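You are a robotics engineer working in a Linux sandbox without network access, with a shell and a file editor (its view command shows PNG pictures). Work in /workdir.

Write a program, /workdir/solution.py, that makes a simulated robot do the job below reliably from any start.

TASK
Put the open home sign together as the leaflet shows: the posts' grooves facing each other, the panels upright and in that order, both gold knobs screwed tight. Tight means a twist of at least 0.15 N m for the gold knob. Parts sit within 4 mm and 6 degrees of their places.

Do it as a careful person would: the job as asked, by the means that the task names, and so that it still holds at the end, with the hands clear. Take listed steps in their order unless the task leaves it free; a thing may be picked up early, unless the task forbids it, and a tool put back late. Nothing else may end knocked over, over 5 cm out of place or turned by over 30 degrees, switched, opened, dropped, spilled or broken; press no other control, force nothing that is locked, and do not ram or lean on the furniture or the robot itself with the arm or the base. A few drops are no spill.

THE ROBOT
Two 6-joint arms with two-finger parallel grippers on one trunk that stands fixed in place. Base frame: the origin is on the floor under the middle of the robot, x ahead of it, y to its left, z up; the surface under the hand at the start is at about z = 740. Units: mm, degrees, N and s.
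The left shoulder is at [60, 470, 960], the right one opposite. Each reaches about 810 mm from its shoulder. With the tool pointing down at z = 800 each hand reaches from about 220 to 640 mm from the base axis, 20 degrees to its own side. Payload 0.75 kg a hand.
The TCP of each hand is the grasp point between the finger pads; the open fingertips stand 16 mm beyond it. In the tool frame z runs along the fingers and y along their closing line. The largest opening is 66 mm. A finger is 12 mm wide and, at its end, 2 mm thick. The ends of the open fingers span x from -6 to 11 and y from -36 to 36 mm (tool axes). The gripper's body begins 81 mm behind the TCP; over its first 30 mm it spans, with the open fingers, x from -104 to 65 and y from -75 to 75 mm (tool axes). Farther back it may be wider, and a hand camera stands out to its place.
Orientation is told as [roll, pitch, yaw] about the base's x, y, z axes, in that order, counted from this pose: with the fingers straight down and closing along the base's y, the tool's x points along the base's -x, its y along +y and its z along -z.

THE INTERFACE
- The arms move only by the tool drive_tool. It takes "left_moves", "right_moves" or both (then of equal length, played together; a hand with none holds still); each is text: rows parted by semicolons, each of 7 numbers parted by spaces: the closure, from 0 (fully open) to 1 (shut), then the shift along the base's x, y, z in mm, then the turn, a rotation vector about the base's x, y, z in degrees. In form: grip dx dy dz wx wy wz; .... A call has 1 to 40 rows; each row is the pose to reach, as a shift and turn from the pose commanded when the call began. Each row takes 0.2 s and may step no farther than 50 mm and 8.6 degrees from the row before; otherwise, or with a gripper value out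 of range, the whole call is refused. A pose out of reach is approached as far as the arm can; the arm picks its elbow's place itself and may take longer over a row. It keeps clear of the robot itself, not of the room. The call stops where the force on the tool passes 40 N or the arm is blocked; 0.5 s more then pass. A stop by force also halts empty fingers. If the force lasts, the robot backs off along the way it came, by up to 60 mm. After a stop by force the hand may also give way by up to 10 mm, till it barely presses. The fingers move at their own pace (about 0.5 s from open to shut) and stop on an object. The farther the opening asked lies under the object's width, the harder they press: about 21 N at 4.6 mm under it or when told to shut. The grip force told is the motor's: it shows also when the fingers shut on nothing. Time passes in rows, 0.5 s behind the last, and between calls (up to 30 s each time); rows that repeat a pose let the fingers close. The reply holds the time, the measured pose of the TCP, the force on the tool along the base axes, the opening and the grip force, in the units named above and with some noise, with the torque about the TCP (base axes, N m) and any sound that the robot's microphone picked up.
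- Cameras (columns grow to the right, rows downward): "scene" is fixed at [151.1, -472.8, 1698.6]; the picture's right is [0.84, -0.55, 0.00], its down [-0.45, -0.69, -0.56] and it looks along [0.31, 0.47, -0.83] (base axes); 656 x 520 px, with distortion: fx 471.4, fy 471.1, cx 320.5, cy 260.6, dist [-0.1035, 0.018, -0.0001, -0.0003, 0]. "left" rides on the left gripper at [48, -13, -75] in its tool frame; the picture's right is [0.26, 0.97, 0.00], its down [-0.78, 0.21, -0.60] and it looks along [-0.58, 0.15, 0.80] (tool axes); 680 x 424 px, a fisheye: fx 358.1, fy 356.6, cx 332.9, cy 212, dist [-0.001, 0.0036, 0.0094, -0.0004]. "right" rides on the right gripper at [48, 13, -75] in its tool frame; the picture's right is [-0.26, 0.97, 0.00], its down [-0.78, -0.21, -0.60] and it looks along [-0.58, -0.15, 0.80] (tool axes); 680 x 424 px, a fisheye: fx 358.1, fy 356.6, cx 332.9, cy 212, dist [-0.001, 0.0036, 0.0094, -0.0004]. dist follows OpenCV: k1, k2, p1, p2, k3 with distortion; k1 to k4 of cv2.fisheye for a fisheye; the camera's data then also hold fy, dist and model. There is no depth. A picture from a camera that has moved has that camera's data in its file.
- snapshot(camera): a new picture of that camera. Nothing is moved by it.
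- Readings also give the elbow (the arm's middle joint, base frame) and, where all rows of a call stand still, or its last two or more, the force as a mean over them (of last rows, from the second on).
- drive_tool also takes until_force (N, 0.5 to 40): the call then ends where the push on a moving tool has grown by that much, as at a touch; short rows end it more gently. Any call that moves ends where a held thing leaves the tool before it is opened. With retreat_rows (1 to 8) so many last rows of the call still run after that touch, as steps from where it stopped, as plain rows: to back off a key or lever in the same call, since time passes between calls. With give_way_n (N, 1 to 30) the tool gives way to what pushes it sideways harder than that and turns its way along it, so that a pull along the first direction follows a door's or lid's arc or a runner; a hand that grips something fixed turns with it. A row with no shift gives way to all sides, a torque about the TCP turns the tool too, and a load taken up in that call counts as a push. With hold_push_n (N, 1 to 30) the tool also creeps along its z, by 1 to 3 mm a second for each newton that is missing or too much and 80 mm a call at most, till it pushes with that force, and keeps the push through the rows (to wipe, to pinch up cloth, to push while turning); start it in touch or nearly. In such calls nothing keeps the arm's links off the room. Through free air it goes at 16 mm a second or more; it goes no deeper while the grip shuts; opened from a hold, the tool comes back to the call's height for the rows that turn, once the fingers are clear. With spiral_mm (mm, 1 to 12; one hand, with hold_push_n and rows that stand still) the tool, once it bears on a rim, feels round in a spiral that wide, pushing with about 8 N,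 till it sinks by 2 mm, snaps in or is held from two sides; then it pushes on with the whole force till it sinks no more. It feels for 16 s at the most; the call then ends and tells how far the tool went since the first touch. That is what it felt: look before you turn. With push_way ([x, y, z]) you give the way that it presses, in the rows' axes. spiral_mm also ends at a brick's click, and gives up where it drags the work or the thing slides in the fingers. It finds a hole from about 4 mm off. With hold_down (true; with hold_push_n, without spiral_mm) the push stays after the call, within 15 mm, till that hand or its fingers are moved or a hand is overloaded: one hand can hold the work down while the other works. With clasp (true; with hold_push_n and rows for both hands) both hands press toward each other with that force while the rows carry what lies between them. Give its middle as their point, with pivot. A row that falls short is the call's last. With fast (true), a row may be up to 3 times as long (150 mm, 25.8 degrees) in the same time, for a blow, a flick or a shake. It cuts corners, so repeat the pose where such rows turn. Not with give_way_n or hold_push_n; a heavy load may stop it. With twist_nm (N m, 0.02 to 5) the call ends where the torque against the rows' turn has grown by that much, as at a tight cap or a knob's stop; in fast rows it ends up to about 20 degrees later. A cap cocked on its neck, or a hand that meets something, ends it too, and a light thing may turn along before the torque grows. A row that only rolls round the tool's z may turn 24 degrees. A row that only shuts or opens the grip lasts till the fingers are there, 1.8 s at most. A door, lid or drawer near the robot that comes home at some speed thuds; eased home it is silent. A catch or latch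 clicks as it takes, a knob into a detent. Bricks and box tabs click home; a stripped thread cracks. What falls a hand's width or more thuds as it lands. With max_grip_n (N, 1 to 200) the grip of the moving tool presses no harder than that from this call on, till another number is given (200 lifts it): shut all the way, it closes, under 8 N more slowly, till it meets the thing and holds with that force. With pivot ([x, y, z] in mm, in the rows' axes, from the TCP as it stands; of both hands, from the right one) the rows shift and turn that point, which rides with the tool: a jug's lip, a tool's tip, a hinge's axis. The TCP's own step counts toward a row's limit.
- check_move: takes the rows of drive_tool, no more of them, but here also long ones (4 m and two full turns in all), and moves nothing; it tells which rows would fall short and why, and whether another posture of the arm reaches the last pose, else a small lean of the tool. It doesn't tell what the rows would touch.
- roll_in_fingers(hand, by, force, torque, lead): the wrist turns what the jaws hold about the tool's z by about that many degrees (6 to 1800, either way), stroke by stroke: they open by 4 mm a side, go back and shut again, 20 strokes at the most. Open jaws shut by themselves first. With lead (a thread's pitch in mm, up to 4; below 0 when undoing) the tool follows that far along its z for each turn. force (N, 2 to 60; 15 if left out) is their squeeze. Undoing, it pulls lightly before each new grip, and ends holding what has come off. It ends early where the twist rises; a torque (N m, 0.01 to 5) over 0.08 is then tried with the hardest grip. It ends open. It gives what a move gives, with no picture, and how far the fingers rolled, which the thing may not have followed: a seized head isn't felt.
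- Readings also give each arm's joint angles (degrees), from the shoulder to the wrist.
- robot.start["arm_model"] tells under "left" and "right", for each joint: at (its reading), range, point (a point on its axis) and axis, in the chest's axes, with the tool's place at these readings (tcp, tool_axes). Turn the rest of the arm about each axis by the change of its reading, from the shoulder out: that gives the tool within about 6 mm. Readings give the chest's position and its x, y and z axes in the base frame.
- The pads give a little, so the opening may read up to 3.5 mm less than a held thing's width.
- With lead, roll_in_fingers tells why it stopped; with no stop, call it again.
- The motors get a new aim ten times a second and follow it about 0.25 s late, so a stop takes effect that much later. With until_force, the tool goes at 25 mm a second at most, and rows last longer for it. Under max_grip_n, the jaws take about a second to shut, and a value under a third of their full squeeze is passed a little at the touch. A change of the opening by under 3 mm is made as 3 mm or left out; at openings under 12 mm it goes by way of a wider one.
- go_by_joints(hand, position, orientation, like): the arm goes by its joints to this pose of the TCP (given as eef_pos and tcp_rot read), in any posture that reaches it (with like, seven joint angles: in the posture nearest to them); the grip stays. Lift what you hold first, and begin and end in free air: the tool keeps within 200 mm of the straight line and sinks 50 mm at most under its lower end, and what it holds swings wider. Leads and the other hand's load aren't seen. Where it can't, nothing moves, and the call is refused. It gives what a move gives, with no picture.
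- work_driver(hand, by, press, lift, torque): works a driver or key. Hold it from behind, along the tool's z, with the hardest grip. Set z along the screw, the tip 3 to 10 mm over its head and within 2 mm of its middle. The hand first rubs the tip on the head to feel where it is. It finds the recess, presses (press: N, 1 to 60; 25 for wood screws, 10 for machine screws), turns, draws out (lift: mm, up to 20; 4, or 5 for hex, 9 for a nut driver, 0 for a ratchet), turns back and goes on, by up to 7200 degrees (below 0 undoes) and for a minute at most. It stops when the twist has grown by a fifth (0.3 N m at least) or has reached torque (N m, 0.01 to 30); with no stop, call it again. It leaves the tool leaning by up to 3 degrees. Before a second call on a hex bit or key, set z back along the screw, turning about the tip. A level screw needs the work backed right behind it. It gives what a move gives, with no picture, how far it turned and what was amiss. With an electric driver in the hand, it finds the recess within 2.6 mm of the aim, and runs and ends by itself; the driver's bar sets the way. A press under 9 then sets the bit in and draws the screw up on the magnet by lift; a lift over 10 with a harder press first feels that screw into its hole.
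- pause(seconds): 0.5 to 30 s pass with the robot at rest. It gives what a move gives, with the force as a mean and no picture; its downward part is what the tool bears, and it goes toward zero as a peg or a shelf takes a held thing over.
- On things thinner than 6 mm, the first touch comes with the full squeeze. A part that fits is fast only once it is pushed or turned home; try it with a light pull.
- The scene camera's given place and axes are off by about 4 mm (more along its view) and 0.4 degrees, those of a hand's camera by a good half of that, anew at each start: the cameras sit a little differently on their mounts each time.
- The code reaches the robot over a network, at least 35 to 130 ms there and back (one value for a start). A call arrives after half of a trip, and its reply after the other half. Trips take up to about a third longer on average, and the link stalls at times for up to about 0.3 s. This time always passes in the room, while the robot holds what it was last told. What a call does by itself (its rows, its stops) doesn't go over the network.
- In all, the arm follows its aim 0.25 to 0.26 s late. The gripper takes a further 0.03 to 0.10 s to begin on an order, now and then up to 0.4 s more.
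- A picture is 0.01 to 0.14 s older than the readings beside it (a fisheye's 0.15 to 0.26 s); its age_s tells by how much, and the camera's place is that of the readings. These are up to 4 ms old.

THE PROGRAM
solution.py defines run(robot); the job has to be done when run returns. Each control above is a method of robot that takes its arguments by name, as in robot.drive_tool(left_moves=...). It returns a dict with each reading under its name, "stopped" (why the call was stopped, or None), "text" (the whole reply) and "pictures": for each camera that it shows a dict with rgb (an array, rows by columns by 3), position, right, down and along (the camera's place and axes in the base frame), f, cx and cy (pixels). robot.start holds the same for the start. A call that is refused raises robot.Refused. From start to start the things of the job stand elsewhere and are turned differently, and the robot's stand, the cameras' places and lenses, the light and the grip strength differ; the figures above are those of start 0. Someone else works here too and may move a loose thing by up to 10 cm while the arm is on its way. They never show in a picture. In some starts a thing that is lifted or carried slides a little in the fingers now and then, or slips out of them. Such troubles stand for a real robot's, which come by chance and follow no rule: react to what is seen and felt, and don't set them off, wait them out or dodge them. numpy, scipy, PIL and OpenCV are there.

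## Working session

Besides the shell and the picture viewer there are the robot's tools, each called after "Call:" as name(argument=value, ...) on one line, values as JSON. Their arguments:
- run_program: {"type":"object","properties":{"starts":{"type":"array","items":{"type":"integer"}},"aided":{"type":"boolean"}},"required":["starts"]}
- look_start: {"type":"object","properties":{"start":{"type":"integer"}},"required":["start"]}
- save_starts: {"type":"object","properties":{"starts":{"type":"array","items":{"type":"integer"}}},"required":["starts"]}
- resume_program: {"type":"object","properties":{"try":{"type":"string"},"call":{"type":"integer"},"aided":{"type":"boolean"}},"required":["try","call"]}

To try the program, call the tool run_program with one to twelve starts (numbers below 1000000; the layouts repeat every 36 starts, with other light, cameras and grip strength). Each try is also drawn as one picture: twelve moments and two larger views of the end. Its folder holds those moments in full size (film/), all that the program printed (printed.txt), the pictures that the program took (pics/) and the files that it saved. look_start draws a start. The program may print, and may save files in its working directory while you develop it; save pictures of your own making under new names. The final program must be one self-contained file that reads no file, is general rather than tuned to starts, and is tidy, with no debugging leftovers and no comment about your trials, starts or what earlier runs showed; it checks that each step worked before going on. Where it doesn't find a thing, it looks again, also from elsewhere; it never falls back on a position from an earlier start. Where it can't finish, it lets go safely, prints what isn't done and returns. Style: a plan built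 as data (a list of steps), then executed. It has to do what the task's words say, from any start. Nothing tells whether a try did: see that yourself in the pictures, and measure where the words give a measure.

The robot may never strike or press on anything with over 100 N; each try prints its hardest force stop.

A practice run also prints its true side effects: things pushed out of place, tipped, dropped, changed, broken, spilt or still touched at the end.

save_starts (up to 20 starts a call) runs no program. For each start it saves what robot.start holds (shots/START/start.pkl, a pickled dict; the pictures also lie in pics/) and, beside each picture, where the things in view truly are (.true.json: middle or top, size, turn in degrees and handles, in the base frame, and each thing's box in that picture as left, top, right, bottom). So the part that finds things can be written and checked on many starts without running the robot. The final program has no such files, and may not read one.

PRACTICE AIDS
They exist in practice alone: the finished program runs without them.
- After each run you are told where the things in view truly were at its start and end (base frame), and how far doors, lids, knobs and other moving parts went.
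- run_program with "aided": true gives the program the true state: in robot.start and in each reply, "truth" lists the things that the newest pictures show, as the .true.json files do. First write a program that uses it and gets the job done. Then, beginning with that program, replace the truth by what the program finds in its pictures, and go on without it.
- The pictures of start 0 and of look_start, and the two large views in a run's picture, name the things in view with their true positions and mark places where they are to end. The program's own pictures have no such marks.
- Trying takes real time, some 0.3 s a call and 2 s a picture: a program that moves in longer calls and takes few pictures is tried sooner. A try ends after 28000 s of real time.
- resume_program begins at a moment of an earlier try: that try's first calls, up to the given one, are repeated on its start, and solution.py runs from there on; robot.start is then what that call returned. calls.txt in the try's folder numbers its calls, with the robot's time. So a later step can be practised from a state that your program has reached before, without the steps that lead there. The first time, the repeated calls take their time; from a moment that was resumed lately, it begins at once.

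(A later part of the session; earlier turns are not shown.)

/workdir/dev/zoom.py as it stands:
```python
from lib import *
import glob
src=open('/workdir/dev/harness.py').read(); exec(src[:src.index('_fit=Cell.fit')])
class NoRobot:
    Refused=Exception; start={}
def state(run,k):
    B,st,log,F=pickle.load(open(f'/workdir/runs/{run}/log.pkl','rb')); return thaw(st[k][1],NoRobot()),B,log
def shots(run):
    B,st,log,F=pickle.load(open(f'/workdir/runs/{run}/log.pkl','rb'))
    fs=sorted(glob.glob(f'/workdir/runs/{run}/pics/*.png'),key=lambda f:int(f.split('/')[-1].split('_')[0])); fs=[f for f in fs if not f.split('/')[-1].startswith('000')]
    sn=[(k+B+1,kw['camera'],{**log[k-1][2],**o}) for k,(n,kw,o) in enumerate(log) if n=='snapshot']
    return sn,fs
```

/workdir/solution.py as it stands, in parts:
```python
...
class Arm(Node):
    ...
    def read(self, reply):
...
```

```bash
cd /workdir/dev; A=""; B=""; for s in 12 13 14 15 16 17 18 20 21 22 23; do A="$A 023_start$s"; done; for s in 26 27 28 29 30 31 32 33 34 35; do B="$B 027_start$s"; done; ls ../runs | tr '\n' ' ' | sed 's/_start/:/g'; timeout 560 python t36.py 1 $A > /tmp/a.txt 2>&1 & timeout 560 python t36.py 1 $B >/tmp/b.txt 2>&1; wait; echo; cat /tmp/a.txt /tmp/b.txt | tail -30
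```

```text
002:1 004:4 005:31 006:24 007:24 008:24 008:33 008:7 009:11 010:24 010:7 011:7 012:15 013:15 014:15 015:15 016:15 017:15 018:0 018:1 018:3 018:4 019:0 019:1 019:3 019:4 020:0 020:1 020:10 020:11 020:2 020:3 020:4 020:5 020:6 020:7 020:8 020:9 021:8 022:2 022:25 023:12 023:13 023:14 023:15 023:16 023:17 023:18 023:19 023:20 023:21 023:22 023:23 024:12 024:17 024:21 024:22 025:21 026:22 027:24 027:25 027:26 027:27 027:28 027:29 027:30 027:31 027:32 027:33 027:34 027:35 
start12 0 cost 5.9 kr errands 1.7 [0.7 0. ] [361. -72.  -6.] 14s
start13 0 cost 8.8 kr errands 0.9 [0.2 0. ] [399. -69. -74.] 16s
start14 0 cost 2.9 kl errands 0.4 [0. 0.] [353. -36. -99.] 10s
start15 0 cost 5.3 kl errands 0.4 [0.6 0. ] [369. -28. -63.] 13s
start16 0 cost 3.6 errands 0.4 [0.  0.2] [361. -48. -39.] 13s
start17 0 cost 6.1 kl kr errands 0.4 [0. 0.] [374. -22. -99.] 6s
start18 0 cost 5.7 errands 0.6 [0.  0.7] [367. -63. -75.] 10s
start20 0 cost 5.2 kl errands 1.0 [0.4 0. ] [ 351.  -72. -102.] 9s
start21 0 cost 8.0 kr errands 0.4 [0. 0.] [ 354.  -27. -102.] 11s
start22 0 cost 2.4 errands 0.1 [0.  0.8] [ 327.   -2. -107.] 15s
start23 0 cost 2.6 errands 0.0 [0.  1.1] [328.  67. -87.] 9s
start26 0 r+1:84 cost 6.4 errands 1.6 [0.3 0. ] [409. -90. -35.] 13s
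start27 0 r+1:96 r-1:144 cost 6.0 kl errands 1.5 [0.1 0.2] [ 366.  -33. -114.] 13s
start28 0 kl l+1:168 l-1:180 cost 6.9 kr errands 0.0 [0.  0.3] [347.  75. 100.] 21s
start29 0 kr l-1:168 l+1:180 cost 3.7 errands 0.0 [0. 0.] [337.  46. -74.] 30s
start30 0 l-1:36 r+1:108 cost 6.4 kr errands 0.9 [0.  1.5] [376. -64. -55.] 39s
start31 0 l-1:24 l+1:84 cost 6.1 kr kl errands 0.0 [0.3 0. ] [ 335.   35. -159.] 12s
start32 0 l-1:84 cost 5.8 kr kr errands 0.9 [0.9 0. ] [397. -59. -77.] 20s
start33 0 l-1:108 cost 5.3 kl errands 0.0 [0. 0.] [343.  57. -92.] 18s
start34 0 r+1:60 r-1:24 r-1:108 cost 8.2 kr kl errands 1.3 [2.7 0. ] [ 343. -112.  -91.] 26s
start35 0 l+1:120 cost 4.8 errands 0.0 [0.5 0.7] [ 326.   97. -104.] 22s
```

```bash
cd /workdir; ls; ls src dev; wc -l src/*; ls runs | tail -30; cat dev/build.py
```

```text
dev
pics
runs
shots
solution.py
src
src_023
src_027
start0
view
dev:
build.py
calls.py
col.py
common.py
crop.py
e10.py
e11.py
e12.py
e13.py
e14.py
e15.py
e16.py
e17.py
ed.py
exp2.py
explib.py
fit7.pkl
fits.pkl
geo.py
groove.pkl
hand.py
harness.py
kin.py
lib.py
lifts.py
n.sh
replay.py
sh.py
show.py
survey.py
survey2.py
t1.py
t10.py
t11.py
t12.py
t13.py
t14.py
t15.py
t16.py
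t17.py
t18.py
t19.py
t2.py
t20.py
t21.py
t22.py
t23.py
t24.py
t3.py
t30.py
t31.py
t32.py
t33.py
t34.py
t35.py
t36.py
t4.py
t5.py
t6.py
t7.py
t8.py
t9.py
tools.py
top.py
tr.py
tw.py
x_wedge.py
zoom.py

src:
a_base.py
b_shapes.py
c_kin.py
d_belief.py
e_vision.py
f_arm.py
g_cell.py
h_find.py
i_plan.py
j_skills.py
z_main.py
   110 src/a_base.py
   157 src/b_shapes.py
    74 src/c_kin.py
   136 src/d_belief.py
   298 src/e_vision.py
   192 src/f_arm.py
   273 src/g_cell.py
   176 src/h_find.py
   417 src/i_plan.py
   734 src/j_skills.py
    65 src/z_main.py
  2632 total
023_start12
023_start13
023_start14
023_start15
023_start16
023_start17
023_start18
023_start19
023_start20
023_start21
023_start22
023_start23
024_start12
024_start17
024_start21
024_start22
025_start21
026_start22
027_start24
027_start25
027_start26
027_start27
027_start28
027_start29
027_start30
027_start31
027_start32
027_start33
027_start34
027_start35
import sys,glob,pickle,zlib,base64,argparse
p=argparse.ArgumentParser(); p.add_argument('--resume',nargs=2); p.add_argument('--last',type=int); p.add_argument('--extra'); p.add_argument('--final',action='store_true'); a=p.parse_args()
s=''.join(open(f).read().rstrip('\n')+'\n\n\n' for f in sorted(glob.glob('/workdir/src/[a-z]_*.py'))).rstrip('\n')+'\n'
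if not a.final:
    r=None
    if a.resume:
        st=pickle.load(open(f'/workdir/runs/{a.resume[0]}/log.pkl','rb'))[1]; k=int(a.resume[1])
        r=(st[k][0],k,base64.b64encode(zlib.compress(st[k][1])).decode()); print('resume at call',r[0])
    s+=open('/workdir/dev/tools.py').read()+open('/workdir/dev/harness.py').read()+f'RESUME={r!r}\nLAST={a.last}\n'
    if a.extra: s+=open(a.extra).read()
open('/workdir/solution.py','w').write(s)
```

```bash
cd /workdir; python dev/build.py && python -c "import ast;ast.parse(open('solution.py').read());print('ok')" && python -c "
import importlib.util,time
t=time.time()
s=importlib.util.spec_from_file_location('s','solution.py');m=importlib.util.module_from_spec(s);s.loader.exec_module(m);print('import',time.time()-t)"; cp -r src src_028; diff -r src_027 src | grep -c '^[<>]'
```

```text
ok
import 0.5702297687530518
148
```

Call:
run_program(starts=[24,25,26,19,21,2,4,6,0,1,3,5], aided=true)

```text
start 24: the program ran to its end; ended at 1727 s after 744 calls; force stops 1, the hardest at 40 N; side effects: none; picture: runs/028_start24/film.png
truly, at the start (base frame, mm): black sign foot middle [417.0, -191.0, 752.0], turned -13.0 degrees; white grooved post middle [390.0, 51.0, 833.0], turned -112.0 degrees; white grooved post middle [465.0, 22.0, 833.0], turned -112.0 degrees; white times panel middle [484.0, -438.0, 764.0], turned -68.0 degrees; blue sale panel middle [595.0, -393.0, 782.0], turned -68.0 degrees; red open home panel middle [539.0, -415.0, 766.0], turned -68.0 degrees; white top rail middle [462.0, 307.0, 746.0], turned 8.0 degrees; gold knob middle [566.0, -18.0, 754.0], turned -172.0 degrees; gold knob middle [603.0, -190.0, 754.0], turned -75.0 degrees; post block middle [428.0,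 36.0, 754.0], turned -112.0 degrees; panel stand middle [539.0, -415.0, 749.0], turned -68.0 degrees
truly, at the end (base frame, mm): black sign foot middle [417.0, -191.0, 752.0], turned -13.0 degrees; white grooved post middle [320.0, -168.0, 833.0], turned -15.0 degrees; white grooved post middle [514.0, -215.0, 833.0], turned 164.0 degrees; white times panel middle [417.0, -191.0, 780.0], turned -13.0 degrees; blue sale panel middle [417.0, -191.0, 830.0], turned -13.0 degrees; red open home panel middle [417.0, -191.0, 882.0], turned -13.0 degrees; white top rail middle [417.0, -191.0, 907.0], turned -13.0 degrees; gold knob middle [514.0, -215.0, 927.0], turned -146.0 degrees; gold knob middle [320.0, -168.0, 927.0], turned 67.0 degrees
ALL DONE | caught 0 moved 0 calls 744 tows 0 trouble 1 bug 0

start 25: the program ran to its end; ended at 1909 s after 871 calls; force stops 0; side effects: none; picture: runs/028_start25/film.png
truly, at the start (base frame, mm): black sign foot middle [607.0, 57.0, 752.0], turned 173.0 degrees; white grooved post middle [512.0, 176.0, 833.0], turned -87.0 degrees; white grooved post middle [592.0, 180.0, 833.0], turned -87.0 degrees; white times panel middle [471.0, -236.0, 764.0], turned -64.0 degrees; blue sale panel middle [579.0, -184.0, 782.0], turned -64.0 degrees; red open home panel middle [525.0, -210.0, 766.0], turned -64.0 degrees; white top rail middle [604.0, 281.0, 746.0], turned -15.0 degrees; gold knob middle [510.0, -56.0, 754.0], turned -29.0 degrees; gold knob middle [409.0, 59.0, 754.0], turned 121.0 degrees; post block middle [552.0, 178.0, 754.0], turned -87.0 degrees; panel stand middle [525.0, -210.0, 749.0], turned -64.0 degrees
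truly, at the end (base frame, mm): black sign foot middle [416.0, 6.0, 752.0], turned -102.0 degrees; white grooved post middle [436.0, 103.0, 833.0], turned -104.0 degrees; white grooved post middle [397.0, -92.0, 833.0], turned 78.0 degrees; white times panel middle [416.0, 5.0, 780.0], turned -101.0 degrees; blue sale panel middle [416.0, 5.0, 830.0], turned -101.0 degrees; red open home panel middle [416.0, 5.0, 882.0], turned -101.0 degrees; white top rail middle [417.0, 5.0, 907.0], turned -102.0 degrees; gold knob middle [397.0, -92.0, 927.0], turned 103.0 degrees; gold knob middle [436.0, 103.0, 927.0], turned -37.0 degrees
ALL DONE | caught 0 moved 0 calls 871 tows 8 trouble 0 bug 0

start 26: the program ran to its end; ended at 1698 s after 753 calls; force stops 0; side effects: none; picture: runs/028_start26/film.png
truly, at the start (base frame, mm): black sign foot middle [456.0, -62.0, 752.0], turned -17.0 degrees; white grooved post middle [380.0, 120.0, 833.0], turned -80.0 degrees; white grooved post middle [459.0, 134.0, 833.0], turned -80.0 degrees; white times panel middle [352.0, -343.0, 764.0], turned -121.0 degrees; blue sale panel middle [454.0, -406.0, 782.0], turned -121.0 degrees; red open home panel middle [403.0, -374.0, 766.0], turned -121.0 degrees; white top rail middle [443.0, 317.0, 746.0], turned -14.0 degrees; gold knob middle [332.0, -222.0, 754.0], turned 117.0 degrees; gold knob middle [565.0, -280.0, 754.0], turned -146.0 degrees; post block middle [420.0, 127.0, 754.0], turned -80.0 degrees; panel stand middle [403.0, -374.0, 749.0], turned -121.0 degrees
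truly, at the end (base frame, mm): black sign foot middle [418.0, -96.0, 752.0], turned -36.0 degrees; white grooved post middle [499.0, -154.0, 834.0], turned 142.0 degrees; white grooved post middle [337.0, -38.0, 834.0], turned -38.0 degrees; white times panel middle [418.0, -96.0, 780.0], turned -35.0 degrees; blue sale panel middle [418.0, -96.0, 830.0], turned -35.0 degrees; red open home panel middle [418.0, -96.0, 882.0], turned -35.0 degrees; white top rail middle [418.0, -95.0, 907.0], turned 145.0 degrees; gold knob middle [499.0, -154.0, 927.0], turned -30.0 degrees; gold knob middle [337.0, -37.0, 927.0], turned 47.0 degrees
ALL DONE | caught 0 moved 0 calls 753 tows 1 trouble 1 bug 0

start 19: the program ran to its end; ended at 1643 s after 749 calls; force stops 0; side effects: none; picture: runs/028_start19/film.png
truly, at the start (base frame, mm): black sign foot middle [576.0, 63.0, 752.0], turned -93.0 degrees; white grooved post middle [489.0, 291.0, 833.0], turned -101.0 degrees; white grooved post middle [568.0, 275.0, 833.0], turned -101.0 degrees; white times panel middle [430.0, -160.0, 764.0], turned -116.0 degrees; blue sale panel middle [538.0, -213.0, 782.0], turned -116.0 degrees; red open home panel middle [484.0, -187.0, 766.0], turned -116.0 degrees; white top rail middle [459.0, 465.0, 746.0], turned -114.0 degrees; gold knob middle [437.0, 115.0, 754.0], turned -87.0 degrees; gold knob middle [487.0, 153.0, 754.0], turned 164.0 degrees; post block middle [529.0, 283.0, 754.0], turned -101.0 degrees; panel stand middle [484.0, -187.0, 749.0], turned -116.0 degrees
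truly, at the end (base frame, mm): black sign foot middle [393.0, 77.0, 752.0], turned -87.0 degrees; white grooved post middle [399.0, -23.0, 833.0], turned 91.0 degrees; white grooved post middle [387.0, 176.0, 833.0], turned -89.0 degrees; white times panel middle [393.0, 77.0, 780.0], turned -86.0 degrees; blue sale panel middle [393.0, 77.0, 830.0], turned -86.0 degrees; red open home panel middle [393.0, 77.0, 882.0], turned -86.0 degrees; white top rail middle [393.0, 77.0, 907.0], turned -86.0 degrees; gold knob middle [399.0, -23.0, 927.0], turned 34.0 degrees; gold knob middle [387.0, 176.0, 927.0], turned -111.0 degrees
ALL DONE | caught 0 moved 0 calls 749 tows 3 trouble 0 bug 0

start 21: the program ran to its end; ended at 1792 s after 761 calls; force stops 0; side effects: none; picture: runs/028_start21/film.png
truly, at the start (base frame, mm): black sign foot middle [404.0, -59.0, 752.0], turned -127.0 degrees; white grooved post middle [470.0, 160.0, 833.0], turned -62.0 degrees; white grooved post middle [541.0, 197.0, 833.0], turned -62.0 degrees; white times panel middle [436.0, -452.0, 764.0], turned -64.0 degrees; blue sale panel middle [544.0, -399.0, 782.0], turned -64.0 degrees; red open home panel middle [490.0, -425.0, 766.0], turned -64.0 degrees; white top rail middle [487.0, 334.0, 746.0], turned 12.0 degrees; gold knob middle [573.0, -103.0, 754.0], turned -132.0 degrees; gold knob middle [385.0, -250.0, 754.0], turned 66.0 degrees; post block middle [505.0, 178.0, 754.0], turned -62.0 degrees; panel stand middle [490.0, -425.0, 749.0], turned -64.0 degrees
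truly, at the end (base frame, mm): black sign foot middle [344.0, -24.0, 752.0], turned -100.0 degrees; white grooved post middle [326.0, -122.0, 833.0], turned 79.0 degrees; white grooved post middle [361.0, 75.0, 833.0], turned -101.0 degrees; white times panel middle [344.0, -24.0, 780.0], turned 80.0 degrees; blue sale panel middle [344.0, -24.0, 830.0], turned 80.0 degrees; red open home panel middle [344.0, -24.0, 882.0], turned 80.0 degrees; white top rail middle [344.0, -24.0, 907.0], turned 80.0 degrees; gold knob middle [361.0, 75.0, 927.0], turned -47.0 degrees; gold knob middle [326.0, -122.0, 927.0], turned -165.0 degrees
ALL DONE | caught 0 moved 1 calls 761 tows 1 trouble 0 bug 0

start 2: the program ran to its end; ended at 1693 s after 742 calls; force stops 0; side effects: none; picture: runs/028_start2/film.png
truly, at the start (base frame, mm): black sign foot middle [458.0, -50.0, 752.0], turned 11.0 degrees; white grooved post middle [375.0, 92.0, 833.0], turned -98.0 degrees; white grooved post middle [455.0, 82.0, 833.0], turned -98.0 degrees; white times panel middle [437.0, -397.0, 764.0], turned -106.0 degrees; blue sale panel middle [553.0, -430.0, 782.0], turned -106.0 degrees; red open home panel middle [495.0, -413.0, 766.0], turned -106.0 degrees; white top rail middle [594.0, 179.0, 746.0], turned -103.0 degrees; gold knob middle [475.0, -207.0, 754.0], turned 120.0 degrees; gold knob middle [363.0, -213.0, 754.0], turned -45.0 degrees; post block middle [415.0, 87.0, 754.0], turned -98.0 degrees; panel stand middle [495.0, -413.0, 749.0], turned -106.0 degrees
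truly, at the end (base frame, mm): black sign foot middle [318.0, -88.0, 752.0], turned 72.0 degrees; white grooved post middle [288.0, -183.0, 833.0], turned 71.0 degrees; white grooved post middle [348.0, 7.0, 833.0], turned -110.0 degrees; white times panel middle [318.0, -88.0, 780.0], turned 73.0 degrees; blue sale panel middle [319.0, -88.0, 830.0], turned 73.0 degrees; red open home panel middle [319.0, -88.0, 882.0], turned 73.0 degrees; white top rail middle [318.0, -88.0, 907.0], turned -108.0 degrees; gold knob middle [348.0, 7.0, 927.0], turned -68.0 degrees; gold knob middle [288.0, -183.0, 927.0], turned 77.0 degrees
ALL DONE | caught 0 moved 1 calls 742 tows 2 trouble 0 bug 0

start 4: the program ran to its end; ended at 1682 s after 759 calls; force stops 0; side effects: none; picture: runs/028_start4/film.png
truly, at the start (base frame, mm): black sign foot middle [483.0, -16.0, 752.0], turned -91.0 degrees; white grooved post middle [494.0, 228.0, 833.0], turned -91.0 degrees; white grooved post middle [574.0, 227.0, 833.0], turned -91.0 degrees; white times panel middle [492.0, -319.0, 764.0], turned -73.0 degrees; blue sale panel middle [607.0, -283.0, 782.0], turned -73.0 degrees; red open home panel middle [550.0, -301.0, 766.0], turned -73.0 degrees; white top rail middle [564.0, 430.0, 746.0], turned 168.0 degrees; gold knob middle [648.0, -44.0, 754.0], turned -31.0 degrees; gold knob middle [384.0, -208.0, 754.0], turned 117.0 degrees; post block middle [534.0, 228.0, 754.0], turned -91.0 degrees; panel stand middle [550.0, -301.0, 749.0], turned -73.0 degrees
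truly, at the end (base frame, mm): black sign foot middle [379.0, 18.0, 752.0], turned -91.0 degrees; white grooved post middle [376.0, -82.0, 834.0], turned 88.0 degrees; white grooved post middle [382.0, 117.0, 834.0], turned -93.0 degrees; white times panel middle [379.0, 18.0, 780.0], turned -91.0 degrees; blue sale panel middle [379.0, 18.0, 830.0], turned -91.0 degrees; red open home panel middle [379.0, 18.0, 882.0], turned -91.0 degrees; white top rail middle [379.0, 17.0, 907.0], turned -91.0 degrees; gold knob middle [381.0, 117.0, 927.0], turned 70.0 degrees; gold knob middle [376.0, -82.0, 927.0], turned 111.0 degrees
ALL DONE | caught 0 moved 0 calls 759 tows 2 trouble 0 bug 0

start 6: the program ran to its end; ended at 1572 s after 683 calls; force stops 0; side effects: none; picture: runs/028_start6/film.png
truly, at the start (base frame, mm): black sign foot middle [490.0, -16.0, 752.0], turned 106.0 degrees; white grooved post middle [506.0, 261.0, 833.0], turned -111.0 degrees; white grooved post middle [580.0, 232.0, 833.0], turned -111.0 degrees; white times panel middle [379.0, -276.0, 764.0], turned -106.0 degrees; blue sale panel middle [494.0, -310.0, 782.0], turned -106.0 degrees; red open home panel middle [437.0, -293.0, 766.0], turned -106.0 degrees; white top rail middle [476.0, 475.0, 746.0], turned -96.0 degrees; gold knob middle [360.0, 184.0, 754.0], turned 45.0 degrees; gold knob middle [284.0, 23.0, 754.0], turned -11.0 degrees; post block middle [543.0, 247.0, 754.0], turned -111.0 degrees; panel stand middle [437.0, -293.0, 749.0], turned -106.0 degrees
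truly, at the end (base frame, mm): black sign foot middle [384.0, 28.0, 752.0], turned 67.0 degrees; white grooved post middle [344.0, -64.0, 833.0], turned 65.0 degrees; white grooved post middle [423.0, 120.0, 833.0], turned -116.0 degrees; white times panel middle [384.0, 28.0, 780.0], turned 67.0 degrees; blue sale panel middle [384.0, 28.0, 830.0], turned 67.0 degrees; red open home panel middle [384.0, 28.0, 882.0], turned 67.0 degrees; white top rail middle [383.0, 27.0, 907.0], turned -113.0 degrees; gold knob middle [423.0, 120.0, 927.0], turned 147.0 degrees; gold knob middle [344.0, -64.0, 927.0], turned 176.0 degrees
ALL DONE | caught 0 moved 0 calls 683 tows 1 trouble 0 bug 0

start 0: the program ran to its end; ended at 1610 s after 715 calls; force stops 0; side effects: none; picture: runs/028_start0/film.png
truly, at the start (base frame, mm): black sign foot middle [485.0, -12.0, 752.0], turned 172.0 degrees; white grooved post middle [425.0, 188.0, 833.0], turned -120.0 degrees; white grooved post middle [494.0, 148.0, 833.0], turned -120.0 degrees; white times panel middle [359.0, -266.0, 764.0], turned -121.0 degrees; blue sale panel middle [462.0, -328.0, 782.0], turned -121.0 degrees; red open home panel middle [411.0, -297.0, 766.0], turned -121.0 degrees; white top rail middle [580.0, 424.0, 746.0], turned 172.0 degrees; gold knob middle [298.0, -142.0, 754.0], turned -85.0 degrees; gold knob middle [306.0, 92.0, 754.0], turned 31.0 degrees; post block middle [460.0, 168.0, 754.0], turned -120.0 degrees; panel stand middle [411.0, -297.0, 749.0], turned -121.0 degrees
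truly, at the end (base frame, mm): black sign foot middle [393.0, -11.0, 752.0], turned 122.0 degrees; white grooved post middle [446.0, -95.0, 833.0], turned 122.0 degrees; white grooved post middle [339.0, 73.0, 834.0], turned -60.0 degrees; white times panel middle [393.0, -11.0, 780.0], turned -57.0 degrees; blue sale panel middle [393.0, -11.0, 830.0], turned -57.0 degrees; red open home panel middle [393.0, -11.0, 882.0], turned -58.0 degrees; white top rail middle [392.0, -11.0, 907.0], turned 123.0 degrees; gold knob middle [446.0, -95.0, 927.0], turned -180.0 degrees; gold knob middle [339.0, 73.0, 927.0], turned 99.0 degrees
ALL DONE | caught 0 moved 0 calls 715 tows 3 trouble 0 bug 0

start 1: the program ran to its end; ended at 1665 s after 710 calls; force stops 0; side effects: none; picture: runs/028_start1/film.png
truly, at the start (base frame, mm): black sign foot middle [446.0, 23.0, 752.0], turned 159.0 degrees; white grooved post middle [441.0, 235.0, 833.0], turned -85.0 degrees; white grooved post middle [521.0, 243.0, 833.0], turned -85.0 degrees; white times panel middle [307.0, -221.0, 764.0], turned -117.0 degrees; blue sale panel middle [414.0, -276.0, 782.0], turned -117.0 degrees; red open home panel middle [360.0, -249.0, 766.0], turned -117.0 degrees; white top rail middle [395.0, 483.0, 746.0], turned -107.0 degrees; gold knob middle [290.0, 268.0, 754.0], turned 144.0 degrees; gold knob middle [315.0, 176.0, 754.0], turned 63.0 degrees; post block middle [481.0, 239.0, 754.0], turned -85.0 degrees; panel stand middle [360.0, -249.0, 749.0], turned -117.0 degrees
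truly, at the end (base frame, mm): black sign foot middle [350.0, 21.0, 752.0], turned -138.0 degrees; white grooved post middle [276.0, -47.0, 834.0], turned 40.0 degrees; white grooved post middle [424.0, 88.0, 833.0], turned -140.0 degrees; white times panel middle [349.0, 21.0, 780.0], turned -137.0 degrees; blue sale panel middle [350.0, 21.0, 830.0], turned -138.0 degrees; red open home panel middle [350.0, 21.0, 882.0], turned -138.0 degrees; white top rail middle [349.0, 20.0, 907.0], turned 42.0 degrees; gold knob middle [276.0, -47.0, 927.0], turned -135.0 degrees; gold knob middle [424.0, 88.0, 927.0], turned -25.0 degrees
ALL DONE | caught 0 moved 0 calls 710 tows 3 trouble 0 bug 0

start 3: the program ran to its end; ended at 1805 s after 799 calls; force stops 0; side effects: none; picture: runs/028_start3/film.png
truly, at the start (base frame, mm): black sign foot middle [543.0, 35.0, 752.0], turned -2.0 degrees; white grooved post middle [477.0, 244.0, 833.0], turned -123.0 degrees; white grooved post middle [545.0, 200.0, 833.0], turned -123.0 degrees; white times panel middle [488.0, -370.0, 764.0], turned -81.0 degrees; blue sale panel middle [607.0, -351.0, 782.0], turned -81.0 degrees; red open home panel middle [548.0, -360.0, 766.0], turned -81.0 degrees; white top rail middle [531.0, 386.0, 746.0], turned 159.0 degrees; gold knob middle [470.0, -104.0, 754.0], turned -177.0 degrees; gold knob middle [375.0, 178.0, 754.0], turned -146.0 degrees; post block middle [511.0, 222.0, 754.0], turned -123.0 degrees; panel stand middle [548.0, -360.0, 749.0], turned -81.0 degrees
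truly, at the end (base frame, mm): black sign foot middle [367.0, -1.0, 752.0], turned 85.0 degrees; white grooved post middle [377.0, 98.0, 833.0], turned -97.0 degrees; white grooved post middle [358.0, -101.0, 833.0], turned 82.0 degrees; white times panel middle [367.0, -1.0, 780.0], turned -95.0 degrees; blue sale panel middle [367.0, -1.0, 830.0], turned -95.0 degrees; red open home panel middle [367.0, -1.0, 882.0], turned -95.0 degrees; white top rail middle [367.0, -1.0, 907.0], turned 85.0 degrees; gold knob middle [358.0, -101.0, 927.0], turned 12.0 degrees; gold knob middle [377.0, 98.0, 927.0], turned -36.0 degrees
ALL DONE | caught 0 moved 0 calls 799 tows 5 trouble 0 bug 0

start 5: the program ran to its end; ended at 1741 s after 761 calls; force stops 0; side effects: none; picture: runs/028_start5/film.png
truly, at the start (base frame, mm): black sign foot middle [567.0, 25.0, 752.0], turned -80.0 degrees; white grooved post middle [453.0, 255.0, 833.0], turned -91.0 degrees; white grooved post middle [533.0, 254.0, 833.0], turned -91.0 degrees; white times panel middle [452.0, -323.0, 764.0], turned -65.0 degrees; blue sale panel middle [561.0, -272.0, 782.0], turned -65.0 degrees; red open home panel middle [507.0, -298.0, 766.0], turned -65.0 degrees; white top rail middle [595.0, 421.0, 746.0], turned -147.0 degrees; gold knob middle [377.0, -21.0, 754.0], turned -32.0 degrees; gold knob middle [397.0, -169.0, 754.0], turned 14.0 degrees; post block middle [493.0, 255.0, 754.0], turned -91.0 degrees; panel stand middle [507.0, -298.0, 749.0], turned -65.0 degrees
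truly, at the end (base frame, mm): black sign foot middle [396.0, 4.0, 752.0], turned -93.0 degrees; white grooved post middle [392.0, -95.0, 833.0], turned 86.0 degrees; white grooved post middle [401.0, 104.0, 833.0], turned -95.0 degrees; white times panel middle [397.0, 4.0, 780.0], turned 88.0 degrees; white top rail middle [396.0, 4.0, 907.0], turned 88.0 degrees; gold knob middle [401.0, 104.0, 927.0], turned 51.0 degrees; gold knob middle [392.0, -95.0, 927.0], turned -178.0 degrees
ALL DONE | caught 0 moved 1 calls 761 tows 2 trouble 0 bug 0
```

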